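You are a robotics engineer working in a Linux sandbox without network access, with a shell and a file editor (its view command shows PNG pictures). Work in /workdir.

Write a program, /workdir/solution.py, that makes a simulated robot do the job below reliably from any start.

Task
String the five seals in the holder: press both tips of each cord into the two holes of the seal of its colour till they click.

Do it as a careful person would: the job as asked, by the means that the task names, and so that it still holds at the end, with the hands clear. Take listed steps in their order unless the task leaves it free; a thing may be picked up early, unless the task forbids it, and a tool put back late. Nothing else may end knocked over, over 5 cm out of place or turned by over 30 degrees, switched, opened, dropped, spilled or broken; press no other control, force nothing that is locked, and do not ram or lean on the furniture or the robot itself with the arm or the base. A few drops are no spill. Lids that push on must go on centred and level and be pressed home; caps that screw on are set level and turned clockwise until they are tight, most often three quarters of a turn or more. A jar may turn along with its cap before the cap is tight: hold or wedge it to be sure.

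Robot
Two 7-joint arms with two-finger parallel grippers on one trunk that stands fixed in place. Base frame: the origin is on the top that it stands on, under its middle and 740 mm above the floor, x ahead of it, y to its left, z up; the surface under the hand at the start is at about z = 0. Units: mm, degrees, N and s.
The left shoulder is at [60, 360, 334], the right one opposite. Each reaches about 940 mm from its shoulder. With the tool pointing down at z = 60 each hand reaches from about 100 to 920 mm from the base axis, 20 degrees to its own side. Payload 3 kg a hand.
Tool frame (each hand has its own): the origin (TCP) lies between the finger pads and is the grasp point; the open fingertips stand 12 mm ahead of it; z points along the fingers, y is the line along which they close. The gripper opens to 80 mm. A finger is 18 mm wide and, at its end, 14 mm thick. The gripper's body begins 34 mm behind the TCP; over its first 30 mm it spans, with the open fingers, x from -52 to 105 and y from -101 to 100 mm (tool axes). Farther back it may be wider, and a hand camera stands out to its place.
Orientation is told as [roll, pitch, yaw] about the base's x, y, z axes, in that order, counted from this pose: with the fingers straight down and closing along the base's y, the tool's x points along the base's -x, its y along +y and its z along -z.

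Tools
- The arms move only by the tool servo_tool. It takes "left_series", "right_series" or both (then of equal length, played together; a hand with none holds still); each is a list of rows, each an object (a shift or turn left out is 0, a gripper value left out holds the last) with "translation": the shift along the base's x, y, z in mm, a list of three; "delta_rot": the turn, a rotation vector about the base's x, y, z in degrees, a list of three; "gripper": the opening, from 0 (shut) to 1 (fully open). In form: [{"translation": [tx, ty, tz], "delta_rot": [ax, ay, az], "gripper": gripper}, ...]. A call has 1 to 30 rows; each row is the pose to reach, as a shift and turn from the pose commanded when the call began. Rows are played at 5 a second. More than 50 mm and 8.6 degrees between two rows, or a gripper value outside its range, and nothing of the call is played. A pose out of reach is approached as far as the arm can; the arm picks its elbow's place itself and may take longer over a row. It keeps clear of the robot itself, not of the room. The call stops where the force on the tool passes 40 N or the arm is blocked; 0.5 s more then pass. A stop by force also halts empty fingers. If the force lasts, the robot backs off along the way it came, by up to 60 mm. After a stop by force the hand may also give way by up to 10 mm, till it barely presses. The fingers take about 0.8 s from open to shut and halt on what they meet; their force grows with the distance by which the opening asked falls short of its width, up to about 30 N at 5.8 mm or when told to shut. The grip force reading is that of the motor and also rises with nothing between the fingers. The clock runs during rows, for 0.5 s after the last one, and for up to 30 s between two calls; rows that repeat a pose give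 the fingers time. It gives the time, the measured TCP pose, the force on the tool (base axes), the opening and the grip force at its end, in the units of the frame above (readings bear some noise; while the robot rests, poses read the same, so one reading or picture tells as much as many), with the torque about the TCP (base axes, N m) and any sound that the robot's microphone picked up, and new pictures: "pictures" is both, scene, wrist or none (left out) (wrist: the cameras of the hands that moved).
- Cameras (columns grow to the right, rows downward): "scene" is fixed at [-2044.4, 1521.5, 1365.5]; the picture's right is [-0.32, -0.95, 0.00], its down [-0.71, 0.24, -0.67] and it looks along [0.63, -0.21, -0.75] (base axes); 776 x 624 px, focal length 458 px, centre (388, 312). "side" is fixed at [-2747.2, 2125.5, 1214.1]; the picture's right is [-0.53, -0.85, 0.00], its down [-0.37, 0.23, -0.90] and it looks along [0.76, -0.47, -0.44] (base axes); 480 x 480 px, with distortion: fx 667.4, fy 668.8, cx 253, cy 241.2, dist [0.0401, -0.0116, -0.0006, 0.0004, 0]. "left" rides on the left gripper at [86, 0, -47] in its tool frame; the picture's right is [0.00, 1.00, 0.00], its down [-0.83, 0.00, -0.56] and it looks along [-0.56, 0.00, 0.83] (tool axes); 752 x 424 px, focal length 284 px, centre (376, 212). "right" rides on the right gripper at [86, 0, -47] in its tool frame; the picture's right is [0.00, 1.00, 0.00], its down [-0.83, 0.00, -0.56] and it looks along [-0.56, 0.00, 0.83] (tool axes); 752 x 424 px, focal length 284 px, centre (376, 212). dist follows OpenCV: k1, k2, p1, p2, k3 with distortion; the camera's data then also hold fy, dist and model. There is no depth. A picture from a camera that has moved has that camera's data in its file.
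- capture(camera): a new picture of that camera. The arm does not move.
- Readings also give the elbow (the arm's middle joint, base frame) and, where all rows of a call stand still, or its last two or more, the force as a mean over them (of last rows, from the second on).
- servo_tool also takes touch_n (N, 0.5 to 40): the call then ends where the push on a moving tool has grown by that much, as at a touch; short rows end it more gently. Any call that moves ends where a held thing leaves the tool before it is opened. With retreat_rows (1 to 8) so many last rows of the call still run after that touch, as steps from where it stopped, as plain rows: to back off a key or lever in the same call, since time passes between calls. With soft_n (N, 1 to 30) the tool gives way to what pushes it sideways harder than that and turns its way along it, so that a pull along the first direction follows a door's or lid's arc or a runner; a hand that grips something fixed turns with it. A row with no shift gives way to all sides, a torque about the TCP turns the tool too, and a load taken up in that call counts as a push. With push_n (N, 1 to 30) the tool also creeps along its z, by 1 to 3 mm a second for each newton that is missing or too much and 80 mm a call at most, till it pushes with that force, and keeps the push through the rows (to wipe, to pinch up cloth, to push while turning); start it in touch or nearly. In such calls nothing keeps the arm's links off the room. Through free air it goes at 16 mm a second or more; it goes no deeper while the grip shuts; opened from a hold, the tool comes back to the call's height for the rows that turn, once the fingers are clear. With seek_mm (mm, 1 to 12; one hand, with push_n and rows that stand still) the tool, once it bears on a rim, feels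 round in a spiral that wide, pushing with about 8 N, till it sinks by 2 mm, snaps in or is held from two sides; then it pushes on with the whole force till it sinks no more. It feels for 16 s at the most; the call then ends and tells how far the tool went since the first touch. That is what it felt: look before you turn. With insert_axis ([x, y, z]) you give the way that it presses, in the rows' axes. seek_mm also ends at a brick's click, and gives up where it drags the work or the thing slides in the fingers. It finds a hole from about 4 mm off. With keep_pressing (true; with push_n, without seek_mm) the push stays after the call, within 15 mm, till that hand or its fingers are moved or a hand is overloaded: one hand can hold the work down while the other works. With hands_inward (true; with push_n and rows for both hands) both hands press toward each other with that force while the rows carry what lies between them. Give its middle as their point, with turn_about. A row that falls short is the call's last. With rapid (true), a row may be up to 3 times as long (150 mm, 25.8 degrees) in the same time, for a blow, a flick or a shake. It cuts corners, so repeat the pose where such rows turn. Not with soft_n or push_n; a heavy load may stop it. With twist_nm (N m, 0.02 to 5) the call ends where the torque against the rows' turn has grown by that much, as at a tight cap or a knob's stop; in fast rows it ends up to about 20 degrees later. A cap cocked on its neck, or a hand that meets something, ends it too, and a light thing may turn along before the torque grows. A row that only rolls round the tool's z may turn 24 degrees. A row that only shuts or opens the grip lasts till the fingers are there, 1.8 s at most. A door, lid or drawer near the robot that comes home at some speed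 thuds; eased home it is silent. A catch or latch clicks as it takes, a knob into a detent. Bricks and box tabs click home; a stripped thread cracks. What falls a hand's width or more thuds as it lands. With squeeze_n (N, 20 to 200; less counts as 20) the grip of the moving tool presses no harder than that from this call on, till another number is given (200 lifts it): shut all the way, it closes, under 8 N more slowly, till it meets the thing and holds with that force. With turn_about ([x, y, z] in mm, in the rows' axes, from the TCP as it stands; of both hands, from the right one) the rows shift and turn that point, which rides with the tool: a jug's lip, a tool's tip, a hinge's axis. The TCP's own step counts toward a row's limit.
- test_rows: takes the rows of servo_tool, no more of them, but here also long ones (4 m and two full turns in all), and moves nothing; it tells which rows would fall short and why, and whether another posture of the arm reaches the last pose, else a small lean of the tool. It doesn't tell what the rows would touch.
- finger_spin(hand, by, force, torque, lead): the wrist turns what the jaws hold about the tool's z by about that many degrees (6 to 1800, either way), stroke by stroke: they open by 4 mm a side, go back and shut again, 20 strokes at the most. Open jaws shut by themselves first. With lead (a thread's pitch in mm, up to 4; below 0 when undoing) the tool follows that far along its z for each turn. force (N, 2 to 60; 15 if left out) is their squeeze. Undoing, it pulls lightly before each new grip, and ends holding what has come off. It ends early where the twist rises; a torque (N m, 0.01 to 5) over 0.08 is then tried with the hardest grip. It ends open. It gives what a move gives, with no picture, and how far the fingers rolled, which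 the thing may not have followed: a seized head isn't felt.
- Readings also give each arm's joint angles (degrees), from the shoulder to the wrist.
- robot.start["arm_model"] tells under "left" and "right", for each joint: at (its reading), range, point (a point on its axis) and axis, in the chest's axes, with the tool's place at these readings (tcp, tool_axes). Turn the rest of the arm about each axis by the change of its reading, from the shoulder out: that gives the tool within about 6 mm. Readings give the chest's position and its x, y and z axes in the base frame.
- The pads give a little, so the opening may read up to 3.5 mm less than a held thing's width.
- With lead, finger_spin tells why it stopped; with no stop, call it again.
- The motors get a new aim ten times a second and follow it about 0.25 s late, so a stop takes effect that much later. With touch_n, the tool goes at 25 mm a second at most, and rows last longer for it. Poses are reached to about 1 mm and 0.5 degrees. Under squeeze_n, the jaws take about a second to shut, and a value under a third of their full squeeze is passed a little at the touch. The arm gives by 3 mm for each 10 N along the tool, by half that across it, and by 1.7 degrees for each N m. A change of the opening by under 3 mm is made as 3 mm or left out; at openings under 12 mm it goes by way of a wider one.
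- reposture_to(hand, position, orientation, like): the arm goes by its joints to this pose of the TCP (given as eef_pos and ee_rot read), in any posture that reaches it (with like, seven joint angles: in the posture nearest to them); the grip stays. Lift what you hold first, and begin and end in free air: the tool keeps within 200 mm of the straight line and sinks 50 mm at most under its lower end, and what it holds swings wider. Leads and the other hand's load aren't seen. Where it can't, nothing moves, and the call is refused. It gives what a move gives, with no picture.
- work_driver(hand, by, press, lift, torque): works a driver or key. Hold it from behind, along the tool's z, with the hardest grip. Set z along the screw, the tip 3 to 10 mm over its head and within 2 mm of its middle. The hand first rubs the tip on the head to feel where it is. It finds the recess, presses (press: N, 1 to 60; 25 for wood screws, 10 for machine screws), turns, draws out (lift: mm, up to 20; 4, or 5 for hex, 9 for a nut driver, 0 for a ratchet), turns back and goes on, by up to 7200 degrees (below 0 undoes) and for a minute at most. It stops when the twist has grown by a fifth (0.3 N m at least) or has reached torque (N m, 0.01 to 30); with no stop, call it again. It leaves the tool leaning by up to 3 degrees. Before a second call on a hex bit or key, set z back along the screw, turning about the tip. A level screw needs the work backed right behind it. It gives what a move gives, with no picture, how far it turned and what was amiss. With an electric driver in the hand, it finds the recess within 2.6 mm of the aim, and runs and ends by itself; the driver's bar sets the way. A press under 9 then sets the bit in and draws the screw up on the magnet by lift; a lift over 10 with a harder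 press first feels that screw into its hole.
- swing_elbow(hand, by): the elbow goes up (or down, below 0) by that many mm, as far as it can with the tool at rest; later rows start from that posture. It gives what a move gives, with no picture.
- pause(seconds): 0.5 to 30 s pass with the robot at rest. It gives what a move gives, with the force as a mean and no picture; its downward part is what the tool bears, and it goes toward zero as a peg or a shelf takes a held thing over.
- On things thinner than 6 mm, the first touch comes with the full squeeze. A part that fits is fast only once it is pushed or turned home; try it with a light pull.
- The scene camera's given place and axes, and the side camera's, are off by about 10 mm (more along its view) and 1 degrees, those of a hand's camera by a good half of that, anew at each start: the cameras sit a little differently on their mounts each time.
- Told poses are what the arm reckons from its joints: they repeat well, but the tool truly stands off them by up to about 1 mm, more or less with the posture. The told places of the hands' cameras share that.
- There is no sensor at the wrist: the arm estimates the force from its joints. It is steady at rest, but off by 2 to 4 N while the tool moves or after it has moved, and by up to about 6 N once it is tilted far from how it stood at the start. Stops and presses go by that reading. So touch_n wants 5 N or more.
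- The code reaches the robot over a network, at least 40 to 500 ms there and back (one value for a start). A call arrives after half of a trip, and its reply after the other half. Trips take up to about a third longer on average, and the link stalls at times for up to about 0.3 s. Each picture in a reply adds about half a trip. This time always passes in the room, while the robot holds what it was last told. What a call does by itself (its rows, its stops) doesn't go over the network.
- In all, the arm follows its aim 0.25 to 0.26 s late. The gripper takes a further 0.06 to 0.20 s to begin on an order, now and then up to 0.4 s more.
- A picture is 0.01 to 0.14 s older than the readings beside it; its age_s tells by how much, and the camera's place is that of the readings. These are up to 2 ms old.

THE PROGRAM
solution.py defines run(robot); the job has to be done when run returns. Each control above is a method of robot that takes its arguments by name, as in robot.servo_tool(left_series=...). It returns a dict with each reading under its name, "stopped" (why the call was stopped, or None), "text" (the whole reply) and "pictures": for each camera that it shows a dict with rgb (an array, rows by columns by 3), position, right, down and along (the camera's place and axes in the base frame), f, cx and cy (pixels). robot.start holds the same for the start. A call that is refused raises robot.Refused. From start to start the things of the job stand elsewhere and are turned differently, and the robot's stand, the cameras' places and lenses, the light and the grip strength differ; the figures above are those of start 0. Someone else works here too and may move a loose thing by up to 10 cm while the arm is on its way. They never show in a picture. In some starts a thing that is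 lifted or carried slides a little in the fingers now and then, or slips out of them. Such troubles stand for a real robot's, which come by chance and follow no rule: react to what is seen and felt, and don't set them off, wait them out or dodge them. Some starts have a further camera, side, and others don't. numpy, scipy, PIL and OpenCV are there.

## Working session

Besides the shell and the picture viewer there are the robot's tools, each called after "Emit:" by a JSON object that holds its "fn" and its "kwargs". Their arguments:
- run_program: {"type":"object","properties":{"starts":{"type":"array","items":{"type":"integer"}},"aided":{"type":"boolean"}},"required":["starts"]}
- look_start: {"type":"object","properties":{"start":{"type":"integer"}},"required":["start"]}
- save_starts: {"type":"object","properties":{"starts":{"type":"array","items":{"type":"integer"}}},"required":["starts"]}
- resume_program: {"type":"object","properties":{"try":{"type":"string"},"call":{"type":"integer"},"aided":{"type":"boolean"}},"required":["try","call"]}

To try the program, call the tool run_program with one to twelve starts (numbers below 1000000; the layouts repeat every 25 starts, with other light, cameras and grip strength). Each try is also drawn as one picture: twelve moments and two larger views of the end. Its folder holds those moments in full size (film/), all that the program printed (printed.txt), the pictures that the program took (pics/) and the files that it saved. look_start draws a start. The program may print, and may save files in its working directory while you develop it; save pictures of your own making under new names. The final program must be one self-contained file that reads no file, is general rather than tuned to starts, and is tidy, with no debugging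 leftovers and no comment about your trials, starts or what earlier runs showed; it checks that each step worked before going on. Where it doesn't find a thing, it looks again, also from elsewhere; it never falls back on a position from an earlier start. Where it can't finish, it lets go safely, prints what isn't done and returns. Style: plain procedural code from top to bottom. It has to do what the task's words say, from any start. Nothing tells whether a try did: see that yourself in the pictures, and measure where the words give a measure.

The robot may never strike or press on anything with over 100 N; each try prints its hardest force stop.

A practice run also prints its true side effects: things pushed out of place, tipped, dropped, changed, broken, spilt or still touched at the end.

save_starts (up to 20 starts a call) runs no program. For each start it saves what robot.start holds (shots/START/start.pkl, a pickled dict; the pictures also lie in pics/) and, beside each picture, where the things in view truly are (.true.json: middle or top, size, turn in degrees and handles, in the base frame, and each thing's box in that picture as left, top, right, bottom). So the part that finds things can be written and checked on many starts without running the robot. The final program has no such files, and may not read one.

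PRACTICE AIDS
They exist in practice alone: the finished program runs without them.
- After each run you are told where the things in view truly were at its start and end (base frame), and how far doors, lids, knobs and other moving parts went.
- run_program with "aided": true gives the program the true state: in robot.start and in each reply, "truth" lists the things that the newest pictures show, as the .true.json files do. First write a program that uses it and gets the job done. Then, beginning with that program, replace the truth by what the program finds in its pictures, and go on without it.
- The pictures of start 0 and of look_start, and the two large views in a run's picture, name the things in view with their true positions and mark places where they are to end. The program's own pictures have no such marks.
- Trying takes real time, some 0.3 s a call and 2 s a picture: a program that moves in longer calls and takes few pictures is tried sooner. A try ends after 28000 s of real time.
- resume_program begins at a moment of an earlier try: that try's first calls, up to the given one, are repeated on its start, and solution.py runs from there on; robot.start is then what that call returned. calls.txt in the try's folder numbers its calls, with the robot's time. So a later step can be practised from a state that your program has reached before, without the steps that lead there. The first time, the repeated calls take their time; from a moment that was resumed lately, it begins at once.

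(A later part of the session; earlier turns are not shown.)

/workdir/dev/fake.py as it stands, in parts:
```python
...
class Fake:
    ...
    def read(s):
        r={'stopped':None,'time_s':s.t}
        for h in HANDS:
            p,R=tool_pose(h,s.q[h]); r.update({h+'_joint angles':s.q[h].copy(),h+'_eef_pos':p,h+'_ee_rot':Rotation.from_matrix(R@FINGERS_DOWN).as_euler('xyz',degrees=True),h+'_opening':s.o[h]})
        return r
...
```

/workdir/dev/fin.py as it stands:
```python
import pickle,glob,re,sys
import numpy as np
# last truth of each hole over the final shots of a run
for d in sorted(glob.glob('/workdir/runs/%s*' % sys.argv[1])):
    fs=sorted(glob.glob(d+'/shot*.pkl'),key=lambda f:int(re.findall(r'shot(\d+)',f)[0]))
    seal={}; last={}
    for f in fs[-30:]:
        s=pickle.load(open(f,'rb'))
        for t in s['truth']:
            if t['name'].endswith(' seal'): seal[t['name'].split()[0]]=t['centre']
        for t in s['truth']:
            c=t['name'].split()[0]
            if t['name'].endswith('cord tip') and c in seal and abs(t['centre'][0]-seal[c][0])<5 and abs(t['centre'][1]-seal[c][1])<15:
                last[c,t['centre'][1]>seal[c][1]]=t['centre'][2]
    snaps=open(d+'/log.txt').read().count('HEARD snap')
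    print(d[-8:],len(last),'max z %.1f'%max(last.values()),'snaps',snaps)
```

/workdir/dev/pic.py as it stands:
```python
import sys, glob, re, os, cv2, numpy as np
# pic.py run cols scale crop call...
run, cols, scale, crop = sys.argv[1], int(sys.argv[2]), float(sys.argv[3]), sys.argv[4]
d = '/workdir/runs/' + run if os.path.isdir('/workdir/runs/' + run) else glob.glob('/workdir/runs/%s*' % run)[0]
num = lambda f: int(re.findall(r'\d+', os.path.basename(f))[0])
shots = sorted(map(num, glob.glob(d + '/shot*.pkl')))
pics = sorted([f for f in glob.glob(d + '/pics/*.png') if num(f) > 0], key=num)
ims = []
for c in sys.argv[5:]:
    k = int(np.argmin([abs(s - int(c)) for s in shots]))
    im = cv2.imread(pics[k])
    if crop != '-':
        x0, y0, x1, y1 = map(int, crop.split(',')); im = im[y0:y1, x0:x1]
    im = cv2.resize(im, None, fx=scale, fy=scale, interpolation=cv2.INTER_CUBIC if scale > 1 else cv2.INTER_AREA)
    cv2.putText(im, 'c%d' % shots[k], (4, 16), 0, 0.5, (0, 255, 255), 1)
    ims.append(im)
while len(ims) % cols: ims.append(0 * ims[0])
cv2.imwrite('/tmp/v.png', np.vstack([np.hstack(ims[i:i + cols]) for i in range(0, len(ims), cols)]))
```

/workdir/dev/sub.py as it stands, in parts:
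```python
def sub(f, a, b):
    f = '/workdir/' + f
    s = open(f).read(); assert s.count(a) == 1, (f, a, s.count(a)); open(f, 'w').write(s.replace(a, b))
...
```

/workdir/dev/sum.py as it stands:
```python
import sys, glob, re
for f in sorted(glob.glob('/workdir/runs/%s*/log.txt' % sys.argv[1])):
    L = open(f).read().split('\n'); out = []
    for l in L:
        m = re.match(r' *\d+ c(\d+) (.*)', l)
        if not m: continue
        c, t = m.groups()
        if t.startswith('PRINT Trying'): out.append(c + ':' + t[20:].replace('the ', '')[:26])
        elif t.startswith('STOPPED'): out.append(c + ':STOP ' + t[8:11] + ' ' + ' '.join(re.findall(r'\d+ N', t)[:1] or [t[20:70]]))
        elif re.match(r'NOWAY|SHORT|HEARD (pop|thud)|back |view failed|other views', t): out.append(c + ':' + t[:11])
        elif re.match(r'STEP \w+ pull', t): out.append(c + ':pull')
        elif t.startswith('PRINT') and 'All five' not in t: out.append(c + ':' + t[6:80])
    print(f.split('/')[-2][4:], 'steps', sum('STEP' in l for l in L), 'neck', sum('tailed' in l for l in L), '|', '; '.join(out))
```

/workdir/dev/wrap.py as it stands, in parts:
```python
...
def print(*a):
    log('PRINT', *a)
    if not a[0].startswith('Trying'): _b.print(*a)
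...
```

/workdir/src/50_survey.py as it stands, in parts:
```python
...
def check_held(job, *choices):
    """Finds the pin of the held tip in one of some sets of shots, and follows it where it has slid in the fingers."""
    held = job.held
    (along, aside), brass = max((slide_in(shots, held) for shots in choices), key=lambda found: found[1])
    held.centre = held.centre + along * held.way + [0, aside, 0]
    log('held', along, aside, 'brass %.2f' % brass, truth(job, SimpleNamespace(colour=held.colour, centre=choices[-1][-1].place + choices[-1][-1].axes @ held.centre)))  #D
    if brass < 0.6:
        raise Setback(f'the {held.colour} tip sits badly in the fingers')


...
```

```bash
cd /workdir && for f in runs/02[2-9]_*/log.txt; do grep -A1 "STOPPED.*passed its limit" $f | grep -v '^--' | paste - - | sed -E 's/.* (c[0-9]+) STOPPED (\w+).*in row ([0-9]+).*limit at ([0-9]+) N.*\t *[0-9]+ c[0-9]+ (\w+).*/\1 \2 row\3 \4N then:\5/' | cut -c1-150 | sed "s|^|${f:5:12} |"; done; ls -d runs/02[2-9]_* | wc -l; grep -h "PRINT Trying" runs/02[2-9]_*/log.txt | sed -E 's/.*again: //; s/(red|gold|blue|green|white)/X/' | sort | uniq -c | sort -rn
```

```text
022_start140 1003 c754 STOPPED reposture_to stopped (right hand): the force on the tool passed its limit at 53 N (the readings are fro	1005 c754 PRINT Trying again
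023_start163 c1055 servo_tool row4 56N then:gaps
026_start174 2035 c1430 STOPPED reposture_to stopped (right hand): the force on the tool passed its limit at 44 N (the readings are fro [71.0, 4.7, -7.0, 164.2, -6
026_start197 c530 servo_tool row1 56N then:gripped
027_start247  687 c519 STOPPED reposture_to stopped (right hand): the force on the tool passed its limit at 72 N (the readings are fro [48.6, 17.7, 19.0, 129.4, 10
027_start247  688 c520 STOPPED reposture_to stopped (right hand): the force on the tool passed its limit at 52 N (the readings are fro [46.5, 15.6, 19.5, 131.2, 10
028_start547 c1230 servo_tool row1 50N then:gripped
029_start503 c143 servo_tool row1 46N then:gripped
029_start521 c82 servo_tool row1 41N then:gripped
029_start548 c1215 servo_tool row4 42N then:drawn
70
     21 the X cord cannot be taken as it lies.
     19 something lies under the fingers.
     18 the arm finds no way to its next posture.
      9 a X tip is not in its hole.
      8 the hand fell short of its aim.
      7 a X tip is not home.
      5 the X tip sits badly in the fingers.
      5 the X tip is not where it was seen.
      5 the X tip cannot be taken as it lies.
      4 the arm was stopped on its way.
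      2 the fingers missed the X tip.
      1 the X tip did not find its hole.
      1 the X seal is out of reach.
```

```bash
cd /workdir && python3 - <<'E'
exec(open('dev/sub.py').read())
sub('src/50_survey.py', '''and follows it where it has slid in the fingers."""
''', '''and follows it where it has slid in the fingers.

    The cord may hang before the pin, so a part of it will do as long as it is where it should be."""
''')
sub('src/50_survey.py', "    if brass < 0.6:\n", "    if brass < (0.3 if np.hypot(along, aside) < 1.5 else 0.6):\n")
E
awk '{c=substr($2,2)+0; if ((c>=1150&&c<=1216)) print}' runs/029_start548/log.txt | cut -c1-520; python3 dev/pic.py 029_start548 2 0.9 - 1165 1200 1217 1221
```

```text
1570 c1157 gripped -0.1 [ 0.3 -0.3 -0.2] 7.0  3.8:3 2.7:2 1.8:2 1.7:5 1.7:9
1573 c1160 held -7.0 0.25 brass 0.80 T-me [ 2.5 -2.   0.9] yaw 75.0 tilt 94
1573 c1160 press 1 33 28
1587 c1172 held -3.75 -0.25 brass 0.70 T-me [ 0.2  0.5 -1.1] yaw -123.0 tilt 4
1590 c1175 holes [270.7  80.3  54.2] -0.6 [[271.0, 80.0, 31.0]]
1590 c1175 above 0 0 [270.3  91.3  54.2] T-me [ 0.9  0.2 -1.8] yaw -124.0 tilt 4
1595 c1181 probe 2  4.7:3 4.6:9 4.5:11 4.2:14 3.4:19
1599 c1186 pushed False d[1.  0.3] f[ 1. -6.]  9.4:22 9.0:24 8.5:25 7.8:28 7.1:32
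1615 c1200 tail 0 12 [0.7 0.4 5.6]  12.3:0 10.4:1 10.5:4 9.7:5 9.6:10 T-me [-0.3 -1.3  5.3] yaw -124.0 tilt 5 1.0
1621 c1208 HEARD snap
1623 c1210 tailed True d[ 0.1 -0.2] f[ 5. -2.]  9.5:7 9.3:12 9.1:14 8.7:16 8.1:18 7.7:21 5.5:18 4.1:20 T-me [-1.3 -1.3  0.3] yaw -124.0 tilt 6 1.0
1628 c1215 STOPPED servo_tool stopped in row 4 (right hand): the force on the tool passed its limit at 42 N (the reading [50.8, 18.7, 11.9, 128.3, -8.7, 36.0, -157.4] [305.5, 117.3, 122.4] [-1.7, -10.4, 1.6] [0.4, -0.07, -0.08] s are from after the stop); the commanded pose is now the measured one
1630 c1215 drawn 51
```

View /tmp/v.png

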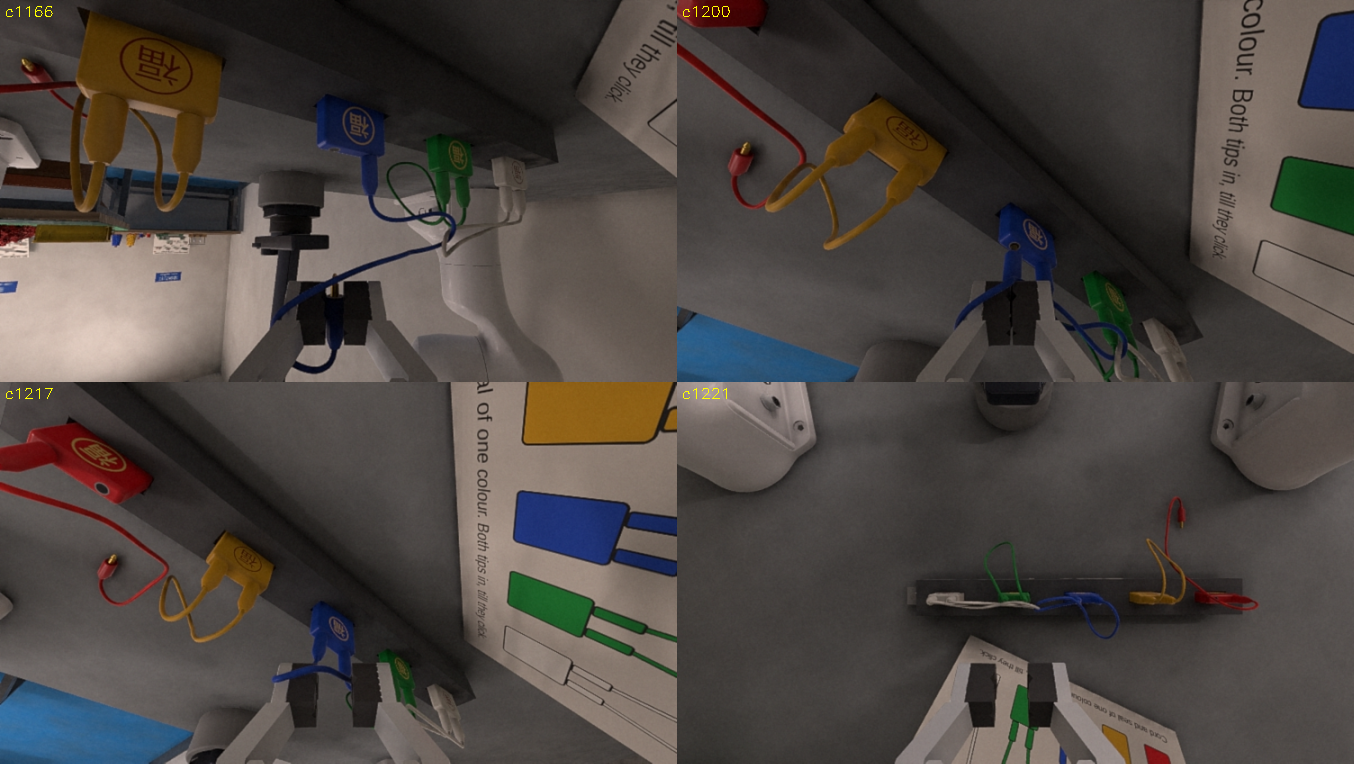

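```bash
cd /workdir && grep -n "np.hypot(along, aside)" src/50_survey.py && dev/build.sh
```

```text
205:    if brass < (0.3 if np.hypot(along, aside) < 1.5 else 0.6):
2031 solution.py
```

Emit:
{"fn": "run_program", "kwargs": {"starts": [702,703,706,709,713,715,716,718,720,722,723,724], "aided": true}}

```text
start 702: the program ran to its end; ended at 1362 s after 1037 calls; force stops 0; side effects: none; picture: runs/031_start702/film.png
truly, at the start (base frame, mm): seal chart middle [453.0, 5.0, 89.0], turned -67.0 degrees; white seal middle [271.0, -230.0, 31.0], turned -90.0 degrees; green cord cone middle [556.0, -570.0, 84.0], turned -90.0 degrees; green seal middle [271.0, -150.0, 31.0], turned -90.0 degrees; gold seal middle [271.0, 10.0, 31.0], turned -90.0 degrees; white cord cone middle [506.0, -690.0, 84.0], turned -90.0 degrees; red seal middle [271.0, 90.0, 31.0], turned -90.0 degrees; blue seal middle [271.0, -70.0, 31.0], turned -90.0 degrees
truly, at the end (base frame, mm): red cord middle [244.0, 80.0, 66.0]; red cord tip middle [271.0, 80.0, 60.0], turned -174.0 degrees; red cord tip middle [271.0, 101.0, 60.0], turned -56.0 degrees; gold cord middle [240.0, 14.0, 67.0]; gold cord tip middle [271.0, 20.0, 60.0], turned 163.0 degrees; gold cord tip middle [271.0, -1.0, 60.0], turned 35.0 degrees; blue cord middle [260.0, -104.0, 63.0]; blue cord tip middle [271.0, -81.0, 60.0], turned -152.0 degrees; blue cord tip middle [271.0, -60.0, 60.0], turned -60.0 degrees; green cord middle [236.0, -163.0, 61.0]; green cord tip middle [271.0, -139.0, 60.0], turned -79.0 degrees; green cord tip middle [271.0, -160.0, 60.0], turned -169.0 degrees; white cord middle [245.0, -242.0, 63.0]; white cord tip middle [271.0, -219.0, 60.0], turned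 -162.0 degrees; white cord tip middle [271.0, -240.0, 60.0], turned -18.0 degrees; green cord cone middle [556.0, -570.0, 84.0], turned -90.0 degrees
All five seals are strung.

start 703: the program ran to its end; ended at 1346 s after 1083 calls; force stops 0; side effects: none; picture: runs/031_start703/film.png
truly, at the start (base frame, mm): box of seals middle [516.0, 600.0, 50.0], turned -85.0 degrees; seal chart middle [443.0, 132.0, 89.0], turned -84.0 degrees; white seal middle [271.0, -130.0, 31.0], turned -90.0 degrees; green seal middle [271.0, -50.0, 31.0], turned -90.0 degrees; green cord cone middle [556.0, -470.0, 84.0], turned -90.0 degrees; blue seal middle [271.0, 30.0, 31.0], turned -90.0 degrees; red seal middle [271.0, 190.0, 31.0], turned -90.0 degrees
truly, at the end (base frame, mm): red cord middle [238.0, 202.0, 66.0]; red cord tip middle [271.0, 180.0, 60.0], turned 19.0 degrees; red cord tip middle [271.0, 201.0, 60.0], turned 155.0 degrees; gold cord middle [262.0, 79.0, 78.0]; gold cord tip middle [271.0, 99.0, 60.0], turned -20.0 degrees; gold cord tip middle [271.0, 121.0, 60.0], turned -17.0 degrees; blue cord middle [256.0, 57.0, 52.0]; blue cord tip middle [271.0, 41.0, 60.0], turned 119.0 degrees; blue cord tip middle [271.0, 19.0, 60.0], turned 120.0 degrees; green cord middle [247.0, -77.0, 62.0]; green cord tip middle [271.0, -40.0, 60.0], turned -60.0 degrees; green cord tip middle [271.0, -60.0, 60.0], turned -103.0 degrees; white cord middle [253.0, -106.0, 54.0]; white cord tip middle [271.0, -140.0, 60.0], turned 17.0 degrees; white cord tip middle [271.0, -119.0, 60.0], turned -160.0 degrees; green cord cone middle [556.0, -470.0, 84.0], turned -90.0 degrees
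All five seals are strung.

start 706: the program ran to its end; ended at 1762 s after 1199 calls; force stops 0; side effects: none; picture: runs/031_start706/film.png
truly, at the start (base frame, mm): seal chart middle [442.0, 71.0, 89.0], turned -98.0 degrees; red seal middle [271.0, 140.0, 31.0], turned -90.0 degrees; gold seal middle [271.0, 60.0, 31.0], turned -90.0 degrees; green cord cone middle [556.0, -520.0, 84.0], turned -90.0 degrees; blue seal middle [271.0, -20.0, 31.0], turned -90.0 degrees; white seal middle [271.0, -180.0, 31.0], turned -90.0 degrees; green seal middle [271.0, -100.0, 31.0], turned -90.0 degrees; white cord cone middle [506.0, -640.0, 84.0], turned -90.0 degrees; box of seals middle [516.0, 550.0, 50.0], turned -85.0 degrees
truly, at the end (base frame, mm): red cord middle [283.0, 106.0, 63.0]; red cord tip middle [271.0, 130.0, 60.0], turned 17.0 degrees; red cord tip middle [271.0, 150.0, 60.0], turned -27.0 degrees; gold cord middle [245.0, 77.0, 58.0]; gold cord tip middle [271.0, 70.0, 60.0], turned -64.0 degrees; gold cord tip middle [271.0, 50.0, 61.0], turned -159.0 degrees; blue cord middle [251.0, -17.0, 63.0]; blue cord tip middle [271.0, -31.0, 60.0], turned -25.0 degrees; blue cord tip middle [271.0, -10.0, 60.0], turned -168.0 degrees; green cord middle [246.0, -99.0, 64.0]; green cord tip middle [271.0, -110.0, 60.0], turned 125.0 degrees; green cord tip middle [271.0, -89.0, 60.0], turned -16.0 degrees; white cord middle [245.0, -157.0, 59.0]; white cord tip middle [271.0, -169.0, 60.0], turned -56.0 degrees; white cord tip middle [271.0, -190.0, 60.0], turned -118.0 degrees; green cord cone middle [556.0, -520.0, 84.0], turned -90.0 degrees
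All five seals are strung.

start 709: the program ran to its end; ended at 1415 s after 1036 calls; force stops 0; side effects: none; picture: runs/031_start709/film.png
truly, at the start (base frame, mm): red cord middle [129.0, -63.0, 2.0]; red cord tip middle [196.0, -39.0, 4.0], turned -86.0 degrees; gold cord middle [114.0, 197.0, 2.0]; gold cord tip middle [184.0, 210.0, 4.0], turned -95.0 degrees; gold cord tip middle [181.0, 172.0, 4.0], turned -95.0 degrees; blue cord middle [98.0, -157.0, 2.0]; blue cord tip middle [169.0, -151.0, 4.0], turned -102.0 degrees; blue cord tip middle [162.0, -189.0, 4.0], turned -102.0 degrees; green cord middle [129.0, 115.0, 2.0]; green cord tip middle [200.0, 127.0, 4.0], turned -97.0 degrees; green cord tip middle [195.0, 88.0, 4.0], turned -97.0 degrees; white cord middle [136.0, 12.0, 2.0]; white cord tip middle [201.0, 40.0, 4.0], turned -82.0 degrees; white cord tip middle [206.0, 2.0, 4.0], turned -82.0 degrees; seal chart middle [489.0, -19.0, 89.0], turned -86.0 degrees; white seal middle [271.0, -130.0, 31.0], turned -90.0 degrees
truly, at the end (base frame, mm): red cord middle [240.0, 202.0, 62.0]; red cord tip middle [271.0, 201.0, 60.0], turned -37.0 degrees; red cord tip middle [271.0, 179.0, 60.0], turned -163.0 degrees; gold cord middle [245.0, 134.0, 64.0]; gold cord tip middle [271.0, 100.0, 60.0], turned -118.0 degrees; blue cord middle [244.0, 54.0, 59.0]; green cord middle [237.0, -46.0, 62.0]; green cord tip middle [271.0, -60.0, 60.0], turned -75.0 degrees; green cord tip middle [271.0, -39.0, 60.0], turned 56.0 degrees; white cord middle [248.0, -107.0, 59.0]; white cord tip middle [271.0, -120.0, 60.0], turned 17.0 degrees; white cord tip middle [271.0, -141.0, 60.0], turned -119.0 degrees; green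 cord cone middle [556.0, -470.0, 84.0], turned -90.0 degrees; white cord cone middle [506.0, -590.0, 84.0], turned -90.0 degrees; box of seals middle [516.0, 600.0, 50.0], turned -85.0 degrees
All five seals are strung.

start 713: the program ran to its end; ended at 1893 s after 1426 calls; force stops 0; side effects: none; picture: runs/031_start713/film.png
truly, at the start (base frame, mm): seal chart middle [481.0, 14.0, 89.0], turned -114.0 degrees; green cord cone middle [556.0, -470.0, 84.0], turned -90.0 degrees; box of seals middle [516.0, 600.0, 50.0], turned -85.0 degrees; white seal middle [271.0, -130.0, 31.0], turned -90.0 degrees; green seal middle [271.0, -50.0, 31.0], turned -90.0 degrees
truly, at the end (base frame, mm): red cord middle [246.0, 201.0, 63.0]; red cord tip middle [271.0, 200.0, 60.0], turned 162.0 degrees; red cord tip middle [271.0, 179.0, 60.0], turned -107.0 degrees; gold cord middle [280.0, 145.0, 67.0]; gold cord tip middle [271.0, 120.0, 60.0], turned 159.0 degrees; blue cord tip middle [271.0, 40.0, 60.0], turned -120.0 degrees; green cord middle [234.0, -54.0, 65.0]; green cord tip middle [271.0, -60.0, 60.0], turned -73.0 degrees; white cord middle [286.0, -131.0, 63.0]; white cord tip middle [271.0, -141.0, 60.0], turned 72.0 degrees; white cord tip middle [271.0, -120.0, 60.0], turned 19.0 degrees; green cord cone middle [556.0, -470.0, 84.0], turned -90.0 degrees; white cord cone middle [506.0, -590.0, 84.0], turned -90.0 degrees; box of seals middle [516.0, 600.0, 50.0], turned -85.0 degrees
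All five seals are strung.

start 715: the program ran to its end; ended at 1200 s after 922 calls; force stops 0; side effects: none; picture: runs/031_start715/film.png
truly, at the start (base frame, mm): seal chart middle [471.0, 5.0, 89.0], turned -107.0 degrees; green seal middle [271.0, -50.0, 31.0], turned -90.0 degrees; white seal middle [271.0, -130.0, 31.0], turned -90.0 degrees; blue seal middle [271.0, 30.0, 31.0], turned -90.0 degrees; box of seals middle [516.0, 600.0, 50.0], turned -85.0 degrees; green cord cone middle [556.0, -470.0, 84.0], turned -90.0 degrees; red seal middle [271.0, 190.0, 31.0], turned -90.0 degrees
truly, at the end (base frame, mm): red cord middle [298.0, 186.0, 53.0]; red cord tip middle [271.0, 201.0, 60.0], turned -121.0 degrees; red cord tip middle [271.0, 180.0, 60.0], turned 104.0 degrees; gold cord middle [297.0, 133.0, 69.0]; gold cord tip middle [271.0, 121.0, 60.0], turned -20.0 degrees; gold cord tip middle [271.0, 100.0, 60.0], turned 29.0 degrees; blue cord middle [239.0, 26.0, 61.0]; blue cord tip middle [271.0, 41.0, 60.0], turned -100.0 degrees; blue cord tip middle [271.0, 20.0, 60.0], turned 28.0 degrees; green cord middle [240.0, -52.0, 56.0]; green cord tip middle [271.0, -60.0, 60.0], turned -25.0 degrees; green cord tip middle [271.0, -39.0, 60.0], turned 107.0 degrees; white cord middle [246.0, -149.0, 62.0]; white cord tip middle [271.0, -119.0, 60.0], turned -63.0 degrees; white cord tip middle [271.0, -140.0, 60.0], turned 28.0 degrees; green cord cone middle [556.0, -470.0, 84.0], turned -90.0 degrees
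All five seals are strung.

start 716: the program ran to its end; ended at 1331 s after 1019 calls; force stops 0; side effects: none; picture: runs/031_start716/film.png
truly, at the start (base frame, mm): green cord cone middle [556.0, -570.0, 84.0], turned -90.0 degrees; seal chart middle [483.0, -58.0, 89.0], turned -111.0 degrees; white seal middle [271.0, -230.0, 31.0], turned -90.0 degrees; white cord cone middle [506.0, -690.0, 84.0], turned -90.0 degrees; green seal middle [271.0, -150.0, 31.0], turned -90.0 degrees; blue seal middle [271.0, -70.0, 31.0], turned -90.0 degrees; gold seal middle [271.0, 10.0, 31.0], turned -90.0 degrees
truly, at the end (base frame, mm): red cord middle [250.0, 62.0, 60.0]; red cord tip middle [271.0, 100.0, 60.0], turned 72.0 degrees; red cord tip middle [271.0, 79.0, 60.0], turned -108.0 degrees; gold cord middle [238.0, -4.0, 63.0]; gold cord tip middle [271.0, -1.0, 60.0], turned -154.0 degrees; gold cord tip middle [271.0, 20.0, 60.0], turned 165.0 degrees; blue cord middle [293.0, -52.0, 62.0]; blue cord tip middle [271.0, -59.0, 60.0], turned 55.0 degrees; blue cord tip middle [271.0, -81.0, 60.0], turned 18.0 degrees; green cord middle [253.0, -178.0, 64.0]; green cord tip middle [271.0, -161.0, 60.0], turned -118.0 degrees; green cord tip middle [272.0, -140.0, 60.0], turned 63.0 degrees; white cord middle [253.0, -256.0, 67.0]; white cord tip middle [271.0, -219.0, 60.0], turned -105.0 degrees; white cord tip middle [271.0, -240.0, 60.0], turned -8.0 degrees; green cord cone middle [556.0, -570.0, 84.0], turned -90.0 degrees
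All five seals are strung.

start 718: the program ran to its end; ended at 1544 s after 1031 calls; force stops 0; side effects: none; picture: runs/031_start718/film.png
truly, at the start (base frame, mm): box of seals middle [516.0, 600.0, 50.0], turned -85.0 degrees; seal chart middle [476.0, -17.0, 89.0], turned -100.0 degrees; green seal middle [271.0, -50.0, 31.0], turned -90.0 degrees; white seal middle [271.0, -130.0, 31.0], turned -90.0 degrees; blue seal middle [271.0, 30.0, 31.0], turned -90.0 degrees; red seal middle [271.0, 190.0, 31.0], turned -90.0 degrees; gold seal middle [271.0, 110.0, 31.0], turned -90.0 degrees
truly, at the end (base frame, mm): red cord middle [241.0, 184.0, 54.0]; red cord tip middle [271.0, 180.0, 60.0], turned -72.0 degrees; red cord tip middle [271.0, 200.0, 60.0], turned 100.0 degrees; gold cord tip middle [271.0, 99.0, 60.0], turned 64.0 degrees; blue cord middle [251.0, 59.0, 61.0]; green cord middle [242.0, -30.0, 61.0]; green cord tip middle [271.0, -61.0, 60.0], turned -122.0 degrees; green cord tip middle [271.0, -40.0, 60.0], turned -124.0 degrees; white cord middle [250.0, -103.0, 61.0]; white cord tip middle [271.0, -140.0, 60.0], turned -72.0 degrees; white cord tip middle [271.0, -119.0, 60.0], turned 108.0 degrees; green cord cone middle [556.0, -470.0, 84.0], turned -90.0 degrees; white cord cone middle [506.0, -590.0, 84.0], turned -90.0 degrees; box of seals middle [516.0, 600.0, 50.0], turned -85.0 degrees
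All five seals are strung.

start 720: the program ran to its end; ended at 1624 s after 1096 calls; force stops 0; side effects: none; picture: runs/031_start720/film.png
truly, at the start (base frame, mm): seal chart middle [483.0, 83.0, 89.0], turned -109.0 degrees; red seal middle [271.0, 190.0, 31.0], turned -90.0 degrees; green seal middle [271.0, -50.0, 31.0], turned -90.0 degrees; white seal middle [271.0, -130.0, 31.0], turned -90.0 degrees; gold seal middle [271.0, 110.0, 31.0], turned -90.0 degrees; box of seals middle [516.0, 600.0, 50.0], turned -85.0 degrees
truly, at the end (base frame, mm): red cord middle [235.0, 196.0, 62.0]; red cord tip middle [271.0, 200.0, 60.0], turned -17.0 degrees; red cord tip middle [271.0, 179.0, 60.0], turned -108.0 degrees; gold cord middle [271.0, 143.0, 66.0]; gold cord tip middle [271.0, 100.0, 60.0], turned 124.0 degrees; gold cord tip middle [271.0, 121.0, 60.0], turned -108.0 degrees; blue cord middle [259.0, -8.0, 66.0]; blue cord tip middle [271.0, 20.0, 61.0], turned -73.0 degrees; blue cord tip middle [271.0, 41.0, 60.0], turned 18.0 degrees; green cord middle [269.0, -44.0, 63.0]; green cord tip middle [271.0, -39.0, 60.0], turned 100.0 degrees; green cord tip middle [271.0, -60.0, 60.0], turned -117.0 degrees; white cord middle [292.0, -102.0, 69.0]; white cord tip middle [271.0, -120.0, 60.0], turned 28.0 degrees; white cord tip middle [271.0, -140.0, 60.0], turned 25.0 degrees; green cord cone middle [556.0, -470.0, 84.0], turned -90.0 degrees
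All five seals are strung.

start 722: the program ran to its end; ended at 1183 s after 951 calls; force stops 0; side effects: none; picture: runs/031_start722/film.png
truly, at the start (base frame, mm): seal chart middle [429.0, 34.0, 89.0], turned -104.0 degrees; white seal middle [271.0, -130.0, 31.0], turned -90.0 degrees; green seal middle [271.0, -50.0, 31.0], turned -90.0 degrees; box of seals middle [516.0, 600.0, 50.0], turned -85.0 degrees; red seal middle [271.0, 190.0, 31.0], turned -90.0 degrees; gold seal middle [271.0, 110.0, 31.0], turned -90.0 degrees; green cord cone middle [556.0, -470.0, 84.0], turned -90.0 degrees
truly, at the end (base frame, mm): red cord middle [240.0, 205.0, 62.0]; red cord tip middle [271.0, 180.0, 60.0], turned -160.0 degrees; red cord tip middle [271.0, 200.0, 60.0], turned -116.0 degrees; gold cord middle [236.0, 108.0, 62.0]; gold cord tip middle [271.0, 121.0, 60.0], turned -34.0 degrees; blue cord middle [240.0, 42.0, 56.0]; blue cord tip middle [271.0, 20.0, 60.0], turned 69.0 degrees; blue cord tip middle [271.0, 41.0, 61.0], turned -65.0 degrees; green cord middle [237.0, -61.0, 68.0]; green cord tip middle [271.0, -60.0, 60.0], turned -121.0 degrees; green cord tip middle [271.0, -40.0, 60.0], turned 154.0 degrees; white cord middle [294.0, -159.0, 61.0]; white cord tip middle [271.0, -140.0, 60.0], turned 19.0 degrees; white cord tip middle [271.0, -120.0, 60.0], turned 64.0 degrees; green cord cone middle [556.0, -470.0, 84.0], turned -90.0 degrees; white cord cone middle [506.0, -590.0, 84.0], turned -90.0 degrees
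All five seals are strung.

start 723: the program ran to its end; ended at 1259 s after 929 calls; force stops 1, the hardest at 76 N; side effects: none; picture: runs/031_start723/film.png
truly, at the start (base frame, mm): seal chart middle [452.0, 47.0, 89.0], turned -116.0 degrees; box of seals middle [516.0, 650.0, 50.0], turned -85.0 degrees; blue seal middle [271.0, 80.0, 31.0], turned -90.0 degrees; green seal middle [271.0, 0.0, 31.0], turned -90.0 degrees; gold seal middle [271.0, 160.0, 31.0], turned -90.0 degrees; red seal middle [271.0, 240.0, 31.0], turned -90.0 degrees; white seal middle [271.0, -80.0, 31.0], turned -90.0 degrees
truly, at the end (base frame, mm): red cord middle [253.0, 260.0, 63.0]; red cord tip middle [271.0, 250.0, 61.0], turned 164.0 degrees; red cord tip middle [271.0, 229.0, 60.0], turned -108.0 degrees; gold cord middle [257.0, 123.0, 66.0]; gold cord tip middle [271.0, 170.0, 60.0], turned -14.0 degrees; gold cord tip middle [271.0, 149.0, 60.0], turned -52.0 degrees; blue cord middle [284.0, 48.0, 62.0]; blue cord tip middle [271.0, 70.0, 60.0], turned 16.0 degrees; blue cord tip middle [271.0, 91.0, 60.0], turned -19.0 degrees; green cord middle [245.0, 25.0, 64.0]; green cord tip middle [271.0, 11.0, 60.0], turned 105.0 degrees; green cord tip middle [271.0, -10.0, 60.0], turned -139.0 degrees; white cord middle [253.0, -75.0, 52.0]; white cord tip middle [271.0, -69.0, 60.0], turned 146.0 degrees; white cord tip middle [271.0, -90.0, 60.0], turned -169.0 degrees; white cord cone middle [506.0, -540.0, 84.0], turned -90.0 degrees
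All five seals are strung.

start 724: the program ran to its end; ended at 1420 s after 1070 calls; force stops 0; side effects: none; picture: runs/031_start724/film.png
truly, at the start (base frame, mm): red cord middle [137.0, -79.0, 2.0]; red cord tip middle [195.0, -38.0, 4.0], turned -72.0 degrees; red cord tip middle [209.0, -78.0, 4.0], turned -72.0 degrees; gold cord middle [70.0, 221.0, 2.0]; gold cord tip middle [141.0, 232.0, 4.0], turned -97.0 degrees; gold cord tip middle [136.0, 193.0, 4.0], turned -97.0 degrees; blue cord middle [108.0, -102.0, 2.0]; blue cord tip middle [179.0, -116.0, 4.0], turned -119.0 degrees; blue cord tip middle [159.0, -153.0, 4.0], turned -119.0 degrees; green cord middle [132.0, 97.0, 2.0]; green cord tip middle [194.0, 136.0, 4.0], turned -75.0 degrees; white cord middle [116.0, 51.0, 2.0]; white cord tip middle [188.0, 59.0, 4.0], turned -103.0 degrees; white cord tip middle [178.0, 18.0, 4.0], turned -103.0 degrees; seal chart middle [419.0, -86.0, 89.0], turned -99.0 degrees; box of seals middle [516.0, 600.0, 50.0], turned -85.0 degrees
truly, at the end (base frame, mm): red cord middle [240.0, 184.0, 61.0]; red cord tip middle [271.0, 200.0, 60.0], turned 96.0 degrees; red cord tip middle [271.0, 180.0, 60.0], turned 17.0 degrees; gold cord middle [260.0, 146.0, 66.0]; gold cord tip middle [271.0, 121.0, 60.0], turned 107.0 degrees; blue cord middle [259.0, 61.0, 67.0]; blue cord tip middle [271.0, 40.0, 60.0], turned 15.0 degrees; blue cord tip middle [271.0, 19.0, 60.0], turned -127.0 degrees; green cord middle [269.0, -17.0, 84.0]; green cord tip middle [271.0, -39.0, 60.0], turned 24.0 degrees; green cord tip middle [271.0, -60.0, 60.0], turned 25.0 degrees; white cord middle [242.0, -115.0, 57.0]; white cord tip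 middle [271.0, -119.0, 60.0], turned -6.0 degrees; white cord tip middle [271.0, -140.0, 60.0], turned -70.0 degrees; green cord cone middle [556.0, -470.0, 84.0], turned -90.0 degrees; white cord cone middle [506.0, -590.0, 84.0], turned -90.0 degrees
All five seals are strung.
```

```bash
cd /workdir && python3 dev/sum.py 031; python3 dev/fin.py 031; grep -B8 -A5 "STOPPED" runs/031_start723/log.txt | cut -c1-520
```

```text
start702 steps 26 neck 0 | 
start703 steps 27 neck 0 | 
start706 steps 29 neck 1 | 101:something lies under finge
start709 steps 26 neck 0 | 436:other views
start713 steps 36 neck 0 | 904:gold tip cannot be taken a; 912:pull; 938:something lies under finge; 948:pull; 1001:pull; 1049:pull; 1075:something lies under finge; 1085:pull; 1133:pull; 1159:something lies under finge; 1169:pull
start715 steps 21 neck 0 | 82:SHORT row 2; 82:hand fell short of its aim; 685:other views
start716 steps 24 neck 0 | 463:other views; 526:other views; 547:fingers missed red tip.
start718 steps 26 neck 0 | 644:STOP rep  stopped (right hand): the held thing left the too; 644:arm was stopped on its way; 843:red tip cannot be taken as
start720 steps 27 neck 0 | 420:other views
start722 steps 22 neck 0 | 
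start723 steps 21 neck 0 | 646:STOP ser 76 N
start724 steps 26 neck 0 | 285:other views; 305:HEARD thud
start702 10 max z 60.0 snaps 10
start703 8 max z 60.0 snaps 10
start706 10 max z 61.0 snaps 10
start709 10 max z 60.0 snaps 10
start713 10 max z 60.0 snaps 10
start715 10 max z 60.0 snaps 10
start716 10 max z 60.0 snaps 10
start718 10 max z 60.0 snaps 10
start720 10 max z 61.0 snaps 10
start722 10 max z 61.0 snaps 10
start723 8 max z 61.0 snaps 10
start724 10 max z 61.0 snaps 10
 867 c619 pushed True d[ 0.2 -0.4] f[-0. -0.]  6.6:17 5.7:20 3.4:18 2.9:18 1.3:19
 876 c624 drawn 82
 884 c630 open -- oo -- oo --
 884 c630 survey 0 go(119,127,180)(175,109,-100) gr(184,-127,110)(117,-60,180)
 884 c630 choices [('gold', 8.3, 0), ('green', 0, 0)]
 884 c630 STEP green press right [ 185.  -127.2    4. ] (45, 0, 0) 0
 884 c630 views [70.5 25.7 60. ] [-17.1  47.   30. ] [41.9  9. ] 25
 897 c638 fit [ 184.9 -127.4    4.3] 110 -3 T-me [ 0.1  0.4 -0.3] yaw -160.0 tilt 90
 906 c646 STOPPED servo_tool stopped in row 1 (right hand): the force on the tool passed its limit at 76 N (the reading [-25.8, 36.4, 54.5, 163.4, 116.7, 18.2, -25.8] [187.9, -137.1, 15.4] [1.2, 1.8, -0.3] [-0.13, -0.07, 0.18] s are from after the stop); the commanded pose is now the measured one
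 908 c647 gripped 0.2 [-0.2 -0.9  0.1] 6.5  3.9:1 2.8:1 1.7:-0 2.0:-0
 911 c650 held 0.5 0.25 brass 1.00 T-me [ 0.   0.3 -0.3] yaw -161.0 tilt 90
 911 c650 press 0 63 28
 924 c661 held -0.25 0.25 brass 1.00 T-me [-0.9  0.2  0.1] yaw -141.0 tilt 1
 927 c664 holes [270.8  -0.4  54.1] 0.2 [[271.0, 0.0, 31.0]]
```

```bash
cd /workdir && python3 - <<'E'
import glob, re, numpy as np
n = {'press': 0, 'move': 0, 'pull': 0}
highs = {}
for f in sorted(glob.glob('runs/0*/log.txt')):
    L = open(f).read().split('\n'); kind = None
    for i, l in enumerate(L):
        m = re.search(r'STEP \w+ (\w+) ?(\w*)', l)
        if m: kind, hand = m.groups()
        if ' gripped ' in l and kind in n:
            n[kind] += 1
            if kind == 'press' and f[5:8] >= '022': highs.setdefault((f[5:17], hand), []).append(float(l.split()[3]))
        if 'STOPPED' in l and 'passed its limit' in l and 'row 1 ' in l:
            print(f[5:17], kind, l.split()[1], re.findall(r'\d+ N', l)[0], l[l.find('['):][:110] if '[' in l else '', '|', L[i + 1][5:110])
print(n)
allh = np.concatenate(list(highs.values()))
print(len(allh), np.percentile(allh, [0, 1, 5, 25, 50, 75, 95, 99, 100]))
res = np.concatenate([np.array(v) - np.median(v) for v in highs.values() if len(v) > 4])
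print(np.percentile(res, [0, 1, 5, 25, 50, 75, 95, 99, 100]))
print(np.percentile([np.median(v) for v in highs.values() if len(v) > 2], [0, 5, 25, 50, 75, 95, 100]))
E
```

```text
013_start114 press c273 41 N  | c273  step [-0.4  2.3 -8.8] [0.9, -1.5, 1.0] None
014_start110 move c340 40 N  | c340 gripped 0.0 [-0.1  0.1  0.1] 9.6  3.7:1 2.8:0 1.9:1 1.9:4 1.8:6
014_start114 move c80 40 N  | c81 gripped 0.1 [ 0.3 -0.2  0.3] 6.6  3.3:-1 2.2:-1 1.9:-0
015_start122 move c226 52 N  | c226 gripped 1.0 [0.4 0.4 3.4] 0.0 
015_start122 move c660 40 N  | c660 gripped 0.6 [ 0.8 -0.2  2.9] 0.4 
016_start102 press c1016 93 N  | c1023 open -- -- -- oo --
016_start102 press c1216 56 N  | c1216 HEARD snap
016_start105 press c192 50 N  | c192 HEARD snap
016_start123 press c587 51 N  | c587 HEARD snap
016_start123 press c650 57 N  | c650 HEARD snap
017_start102 pull c83 44 N  | c83 gripped -0.6 [-1.5  0.2 -0.8] 4.0  1.3:0 1.2:3 1.2:6 1.2:9 1.2:12
017_start108 pull c83 40 N  | c83 gripped -0.1 [ 0.2 -0.3  0. ] 6.5  2.1:1 1.7:2 1.7:6 1.7:9 1.7:11 1.7:14
017_start123 pull c117 41 N  | c117 gripped -0.2 [ 1.3 -0.1  0. ] 7.6  1.6:1 1.6:5 1.6:10 1.6:13
019_start204 press c486 40 N  | c486 probe 2  3.7:1 3.3:4 1.6:4 1.1:1
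019_start206 press c313 40 N  | c314 gripped -0.4 [-0.   0.7 -0.4] 6.8  4.1:0 2.9:1 1.8:0 1.4:4
020_start19/ move c554 40 N  | c554 gripped 1.0 [ 0.3 -0.2  1.1] 6.7 
020_start8/l pull c812 40 N  | c812 gripped -0.1 [-1.2 -0.2  0.6] 0.0  1.9:1 1.7:3 1.7:4
021_start0/l pull c1000 42 N  | c1000 gripped -0.1 [ 0.3 -0.5  0.3] 0.3  1.9:1 1.7:5
021_start16/ pull c1258 48 N  | c1265 open -- -- -. -- --
021_start2/l pull c1069 40 N  | c1069 gripped 0.1 [0.5 0.3 0.5] 0.0  2.3:-0 1.9:3
021_start6/l pull c55 40 N  | c55 gripped -0.2 [ 0.1 -0.2 -0.2] 6.0  1.6:2 1.6:6
021_start6/l pull c848 40 N  | c849 gripped 0.1 [-0.4  0.2  0. ] 0.0  1.9:-0
021_start6/l press c1107 40 N  | c1108 gripped -0.1 [-0.   0.3 -0.1] 6.5  3.6:2 2.5:2 2.0:2 1.7:1
021_start7/l pull c179 69 N  | c179 gripped -0.1 [ 0.7 -0.7  1. ] 4.6  2.0:-2 1.8:1 1.7:5
026_start197 press c530 56 N [21.9, 23.8, 38.0, 162.1, 118.0, 32.2, -11.1] [107.3, -73.3, 15.6] [1.4, 1.2, -2.7] [0.12, 0.16, 0.31] s are f | c530 gripped -0.2 [ 0.  -1.1  0.4] 6.5  3.3:-2 2.4:-1 1.8:-2 1.6:22
028_start547 pull c1230 50 N [124.2, 30.6, -64.0, 161.8, 82.8, 27.6, -106.2] [298.7, -168.2, 44.3] [2.4, 1.3, 0.6] [-0.4, 0.05, 0.0] s are  | c1230 gripped 0.7 [-1.3  0.8  0.7] 1.2  2.5:5 2.5:9
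029_start503 press c143 46 N [22.6, 22.0, 33.5, 162.0, 80.2, 32.7, 1.6] [120.3, -96.6, 15.4] [-0.6, -2.3, 0.0] [-0.04, 0.14, -0.01] s are f | c143 gripped -0.1 [ 0.4 -0.2  0.2] 6.7  3.4:2 2.3:1 1.7:3 1.7:5
029_start521 press c82 41 N [46.1, 20.5, 28.8, 163.4, -114.3, 54.0, -3.7] [193.7, -95.9, 15.0] [-0.8, -0.3, 0.4] [0.01, 0.21, 0.06] s are  | c82 gripped -0.3 [ 0.1  0.2 -0.2] 9.4  3.2:-0 2.4:1 1.6:-2 1.5:2 1.5:6
031_start723 press c646 76 N [-25.8, 36.4, 54.5, 163.4, 116.7, 18.2, -25.8] [187.9, -137.1, 15.4] [1.2, 1.8, -0.3] [-0.13, -0.07, 0.18] s a | c647 gripped 0.2 [-0.2 -0.9  0.1] 6.5  3.9:1 2.8:1 1.7:-0 2.0:-0
{'press': 1427, 'move': 2095, 'pull': 87}
807 [-2.7   -0.9   -0.6   -0.3   -0.2   -0.1    0.2    1.094  1.8  ]
[-2.55  -0.3   -0.2   -0.1    0.     0.1    0.225  1.385  1.9  ]
[-0.9    -0.5125 -0.3    -0.2    -0.1     0.      0.15  ]
```

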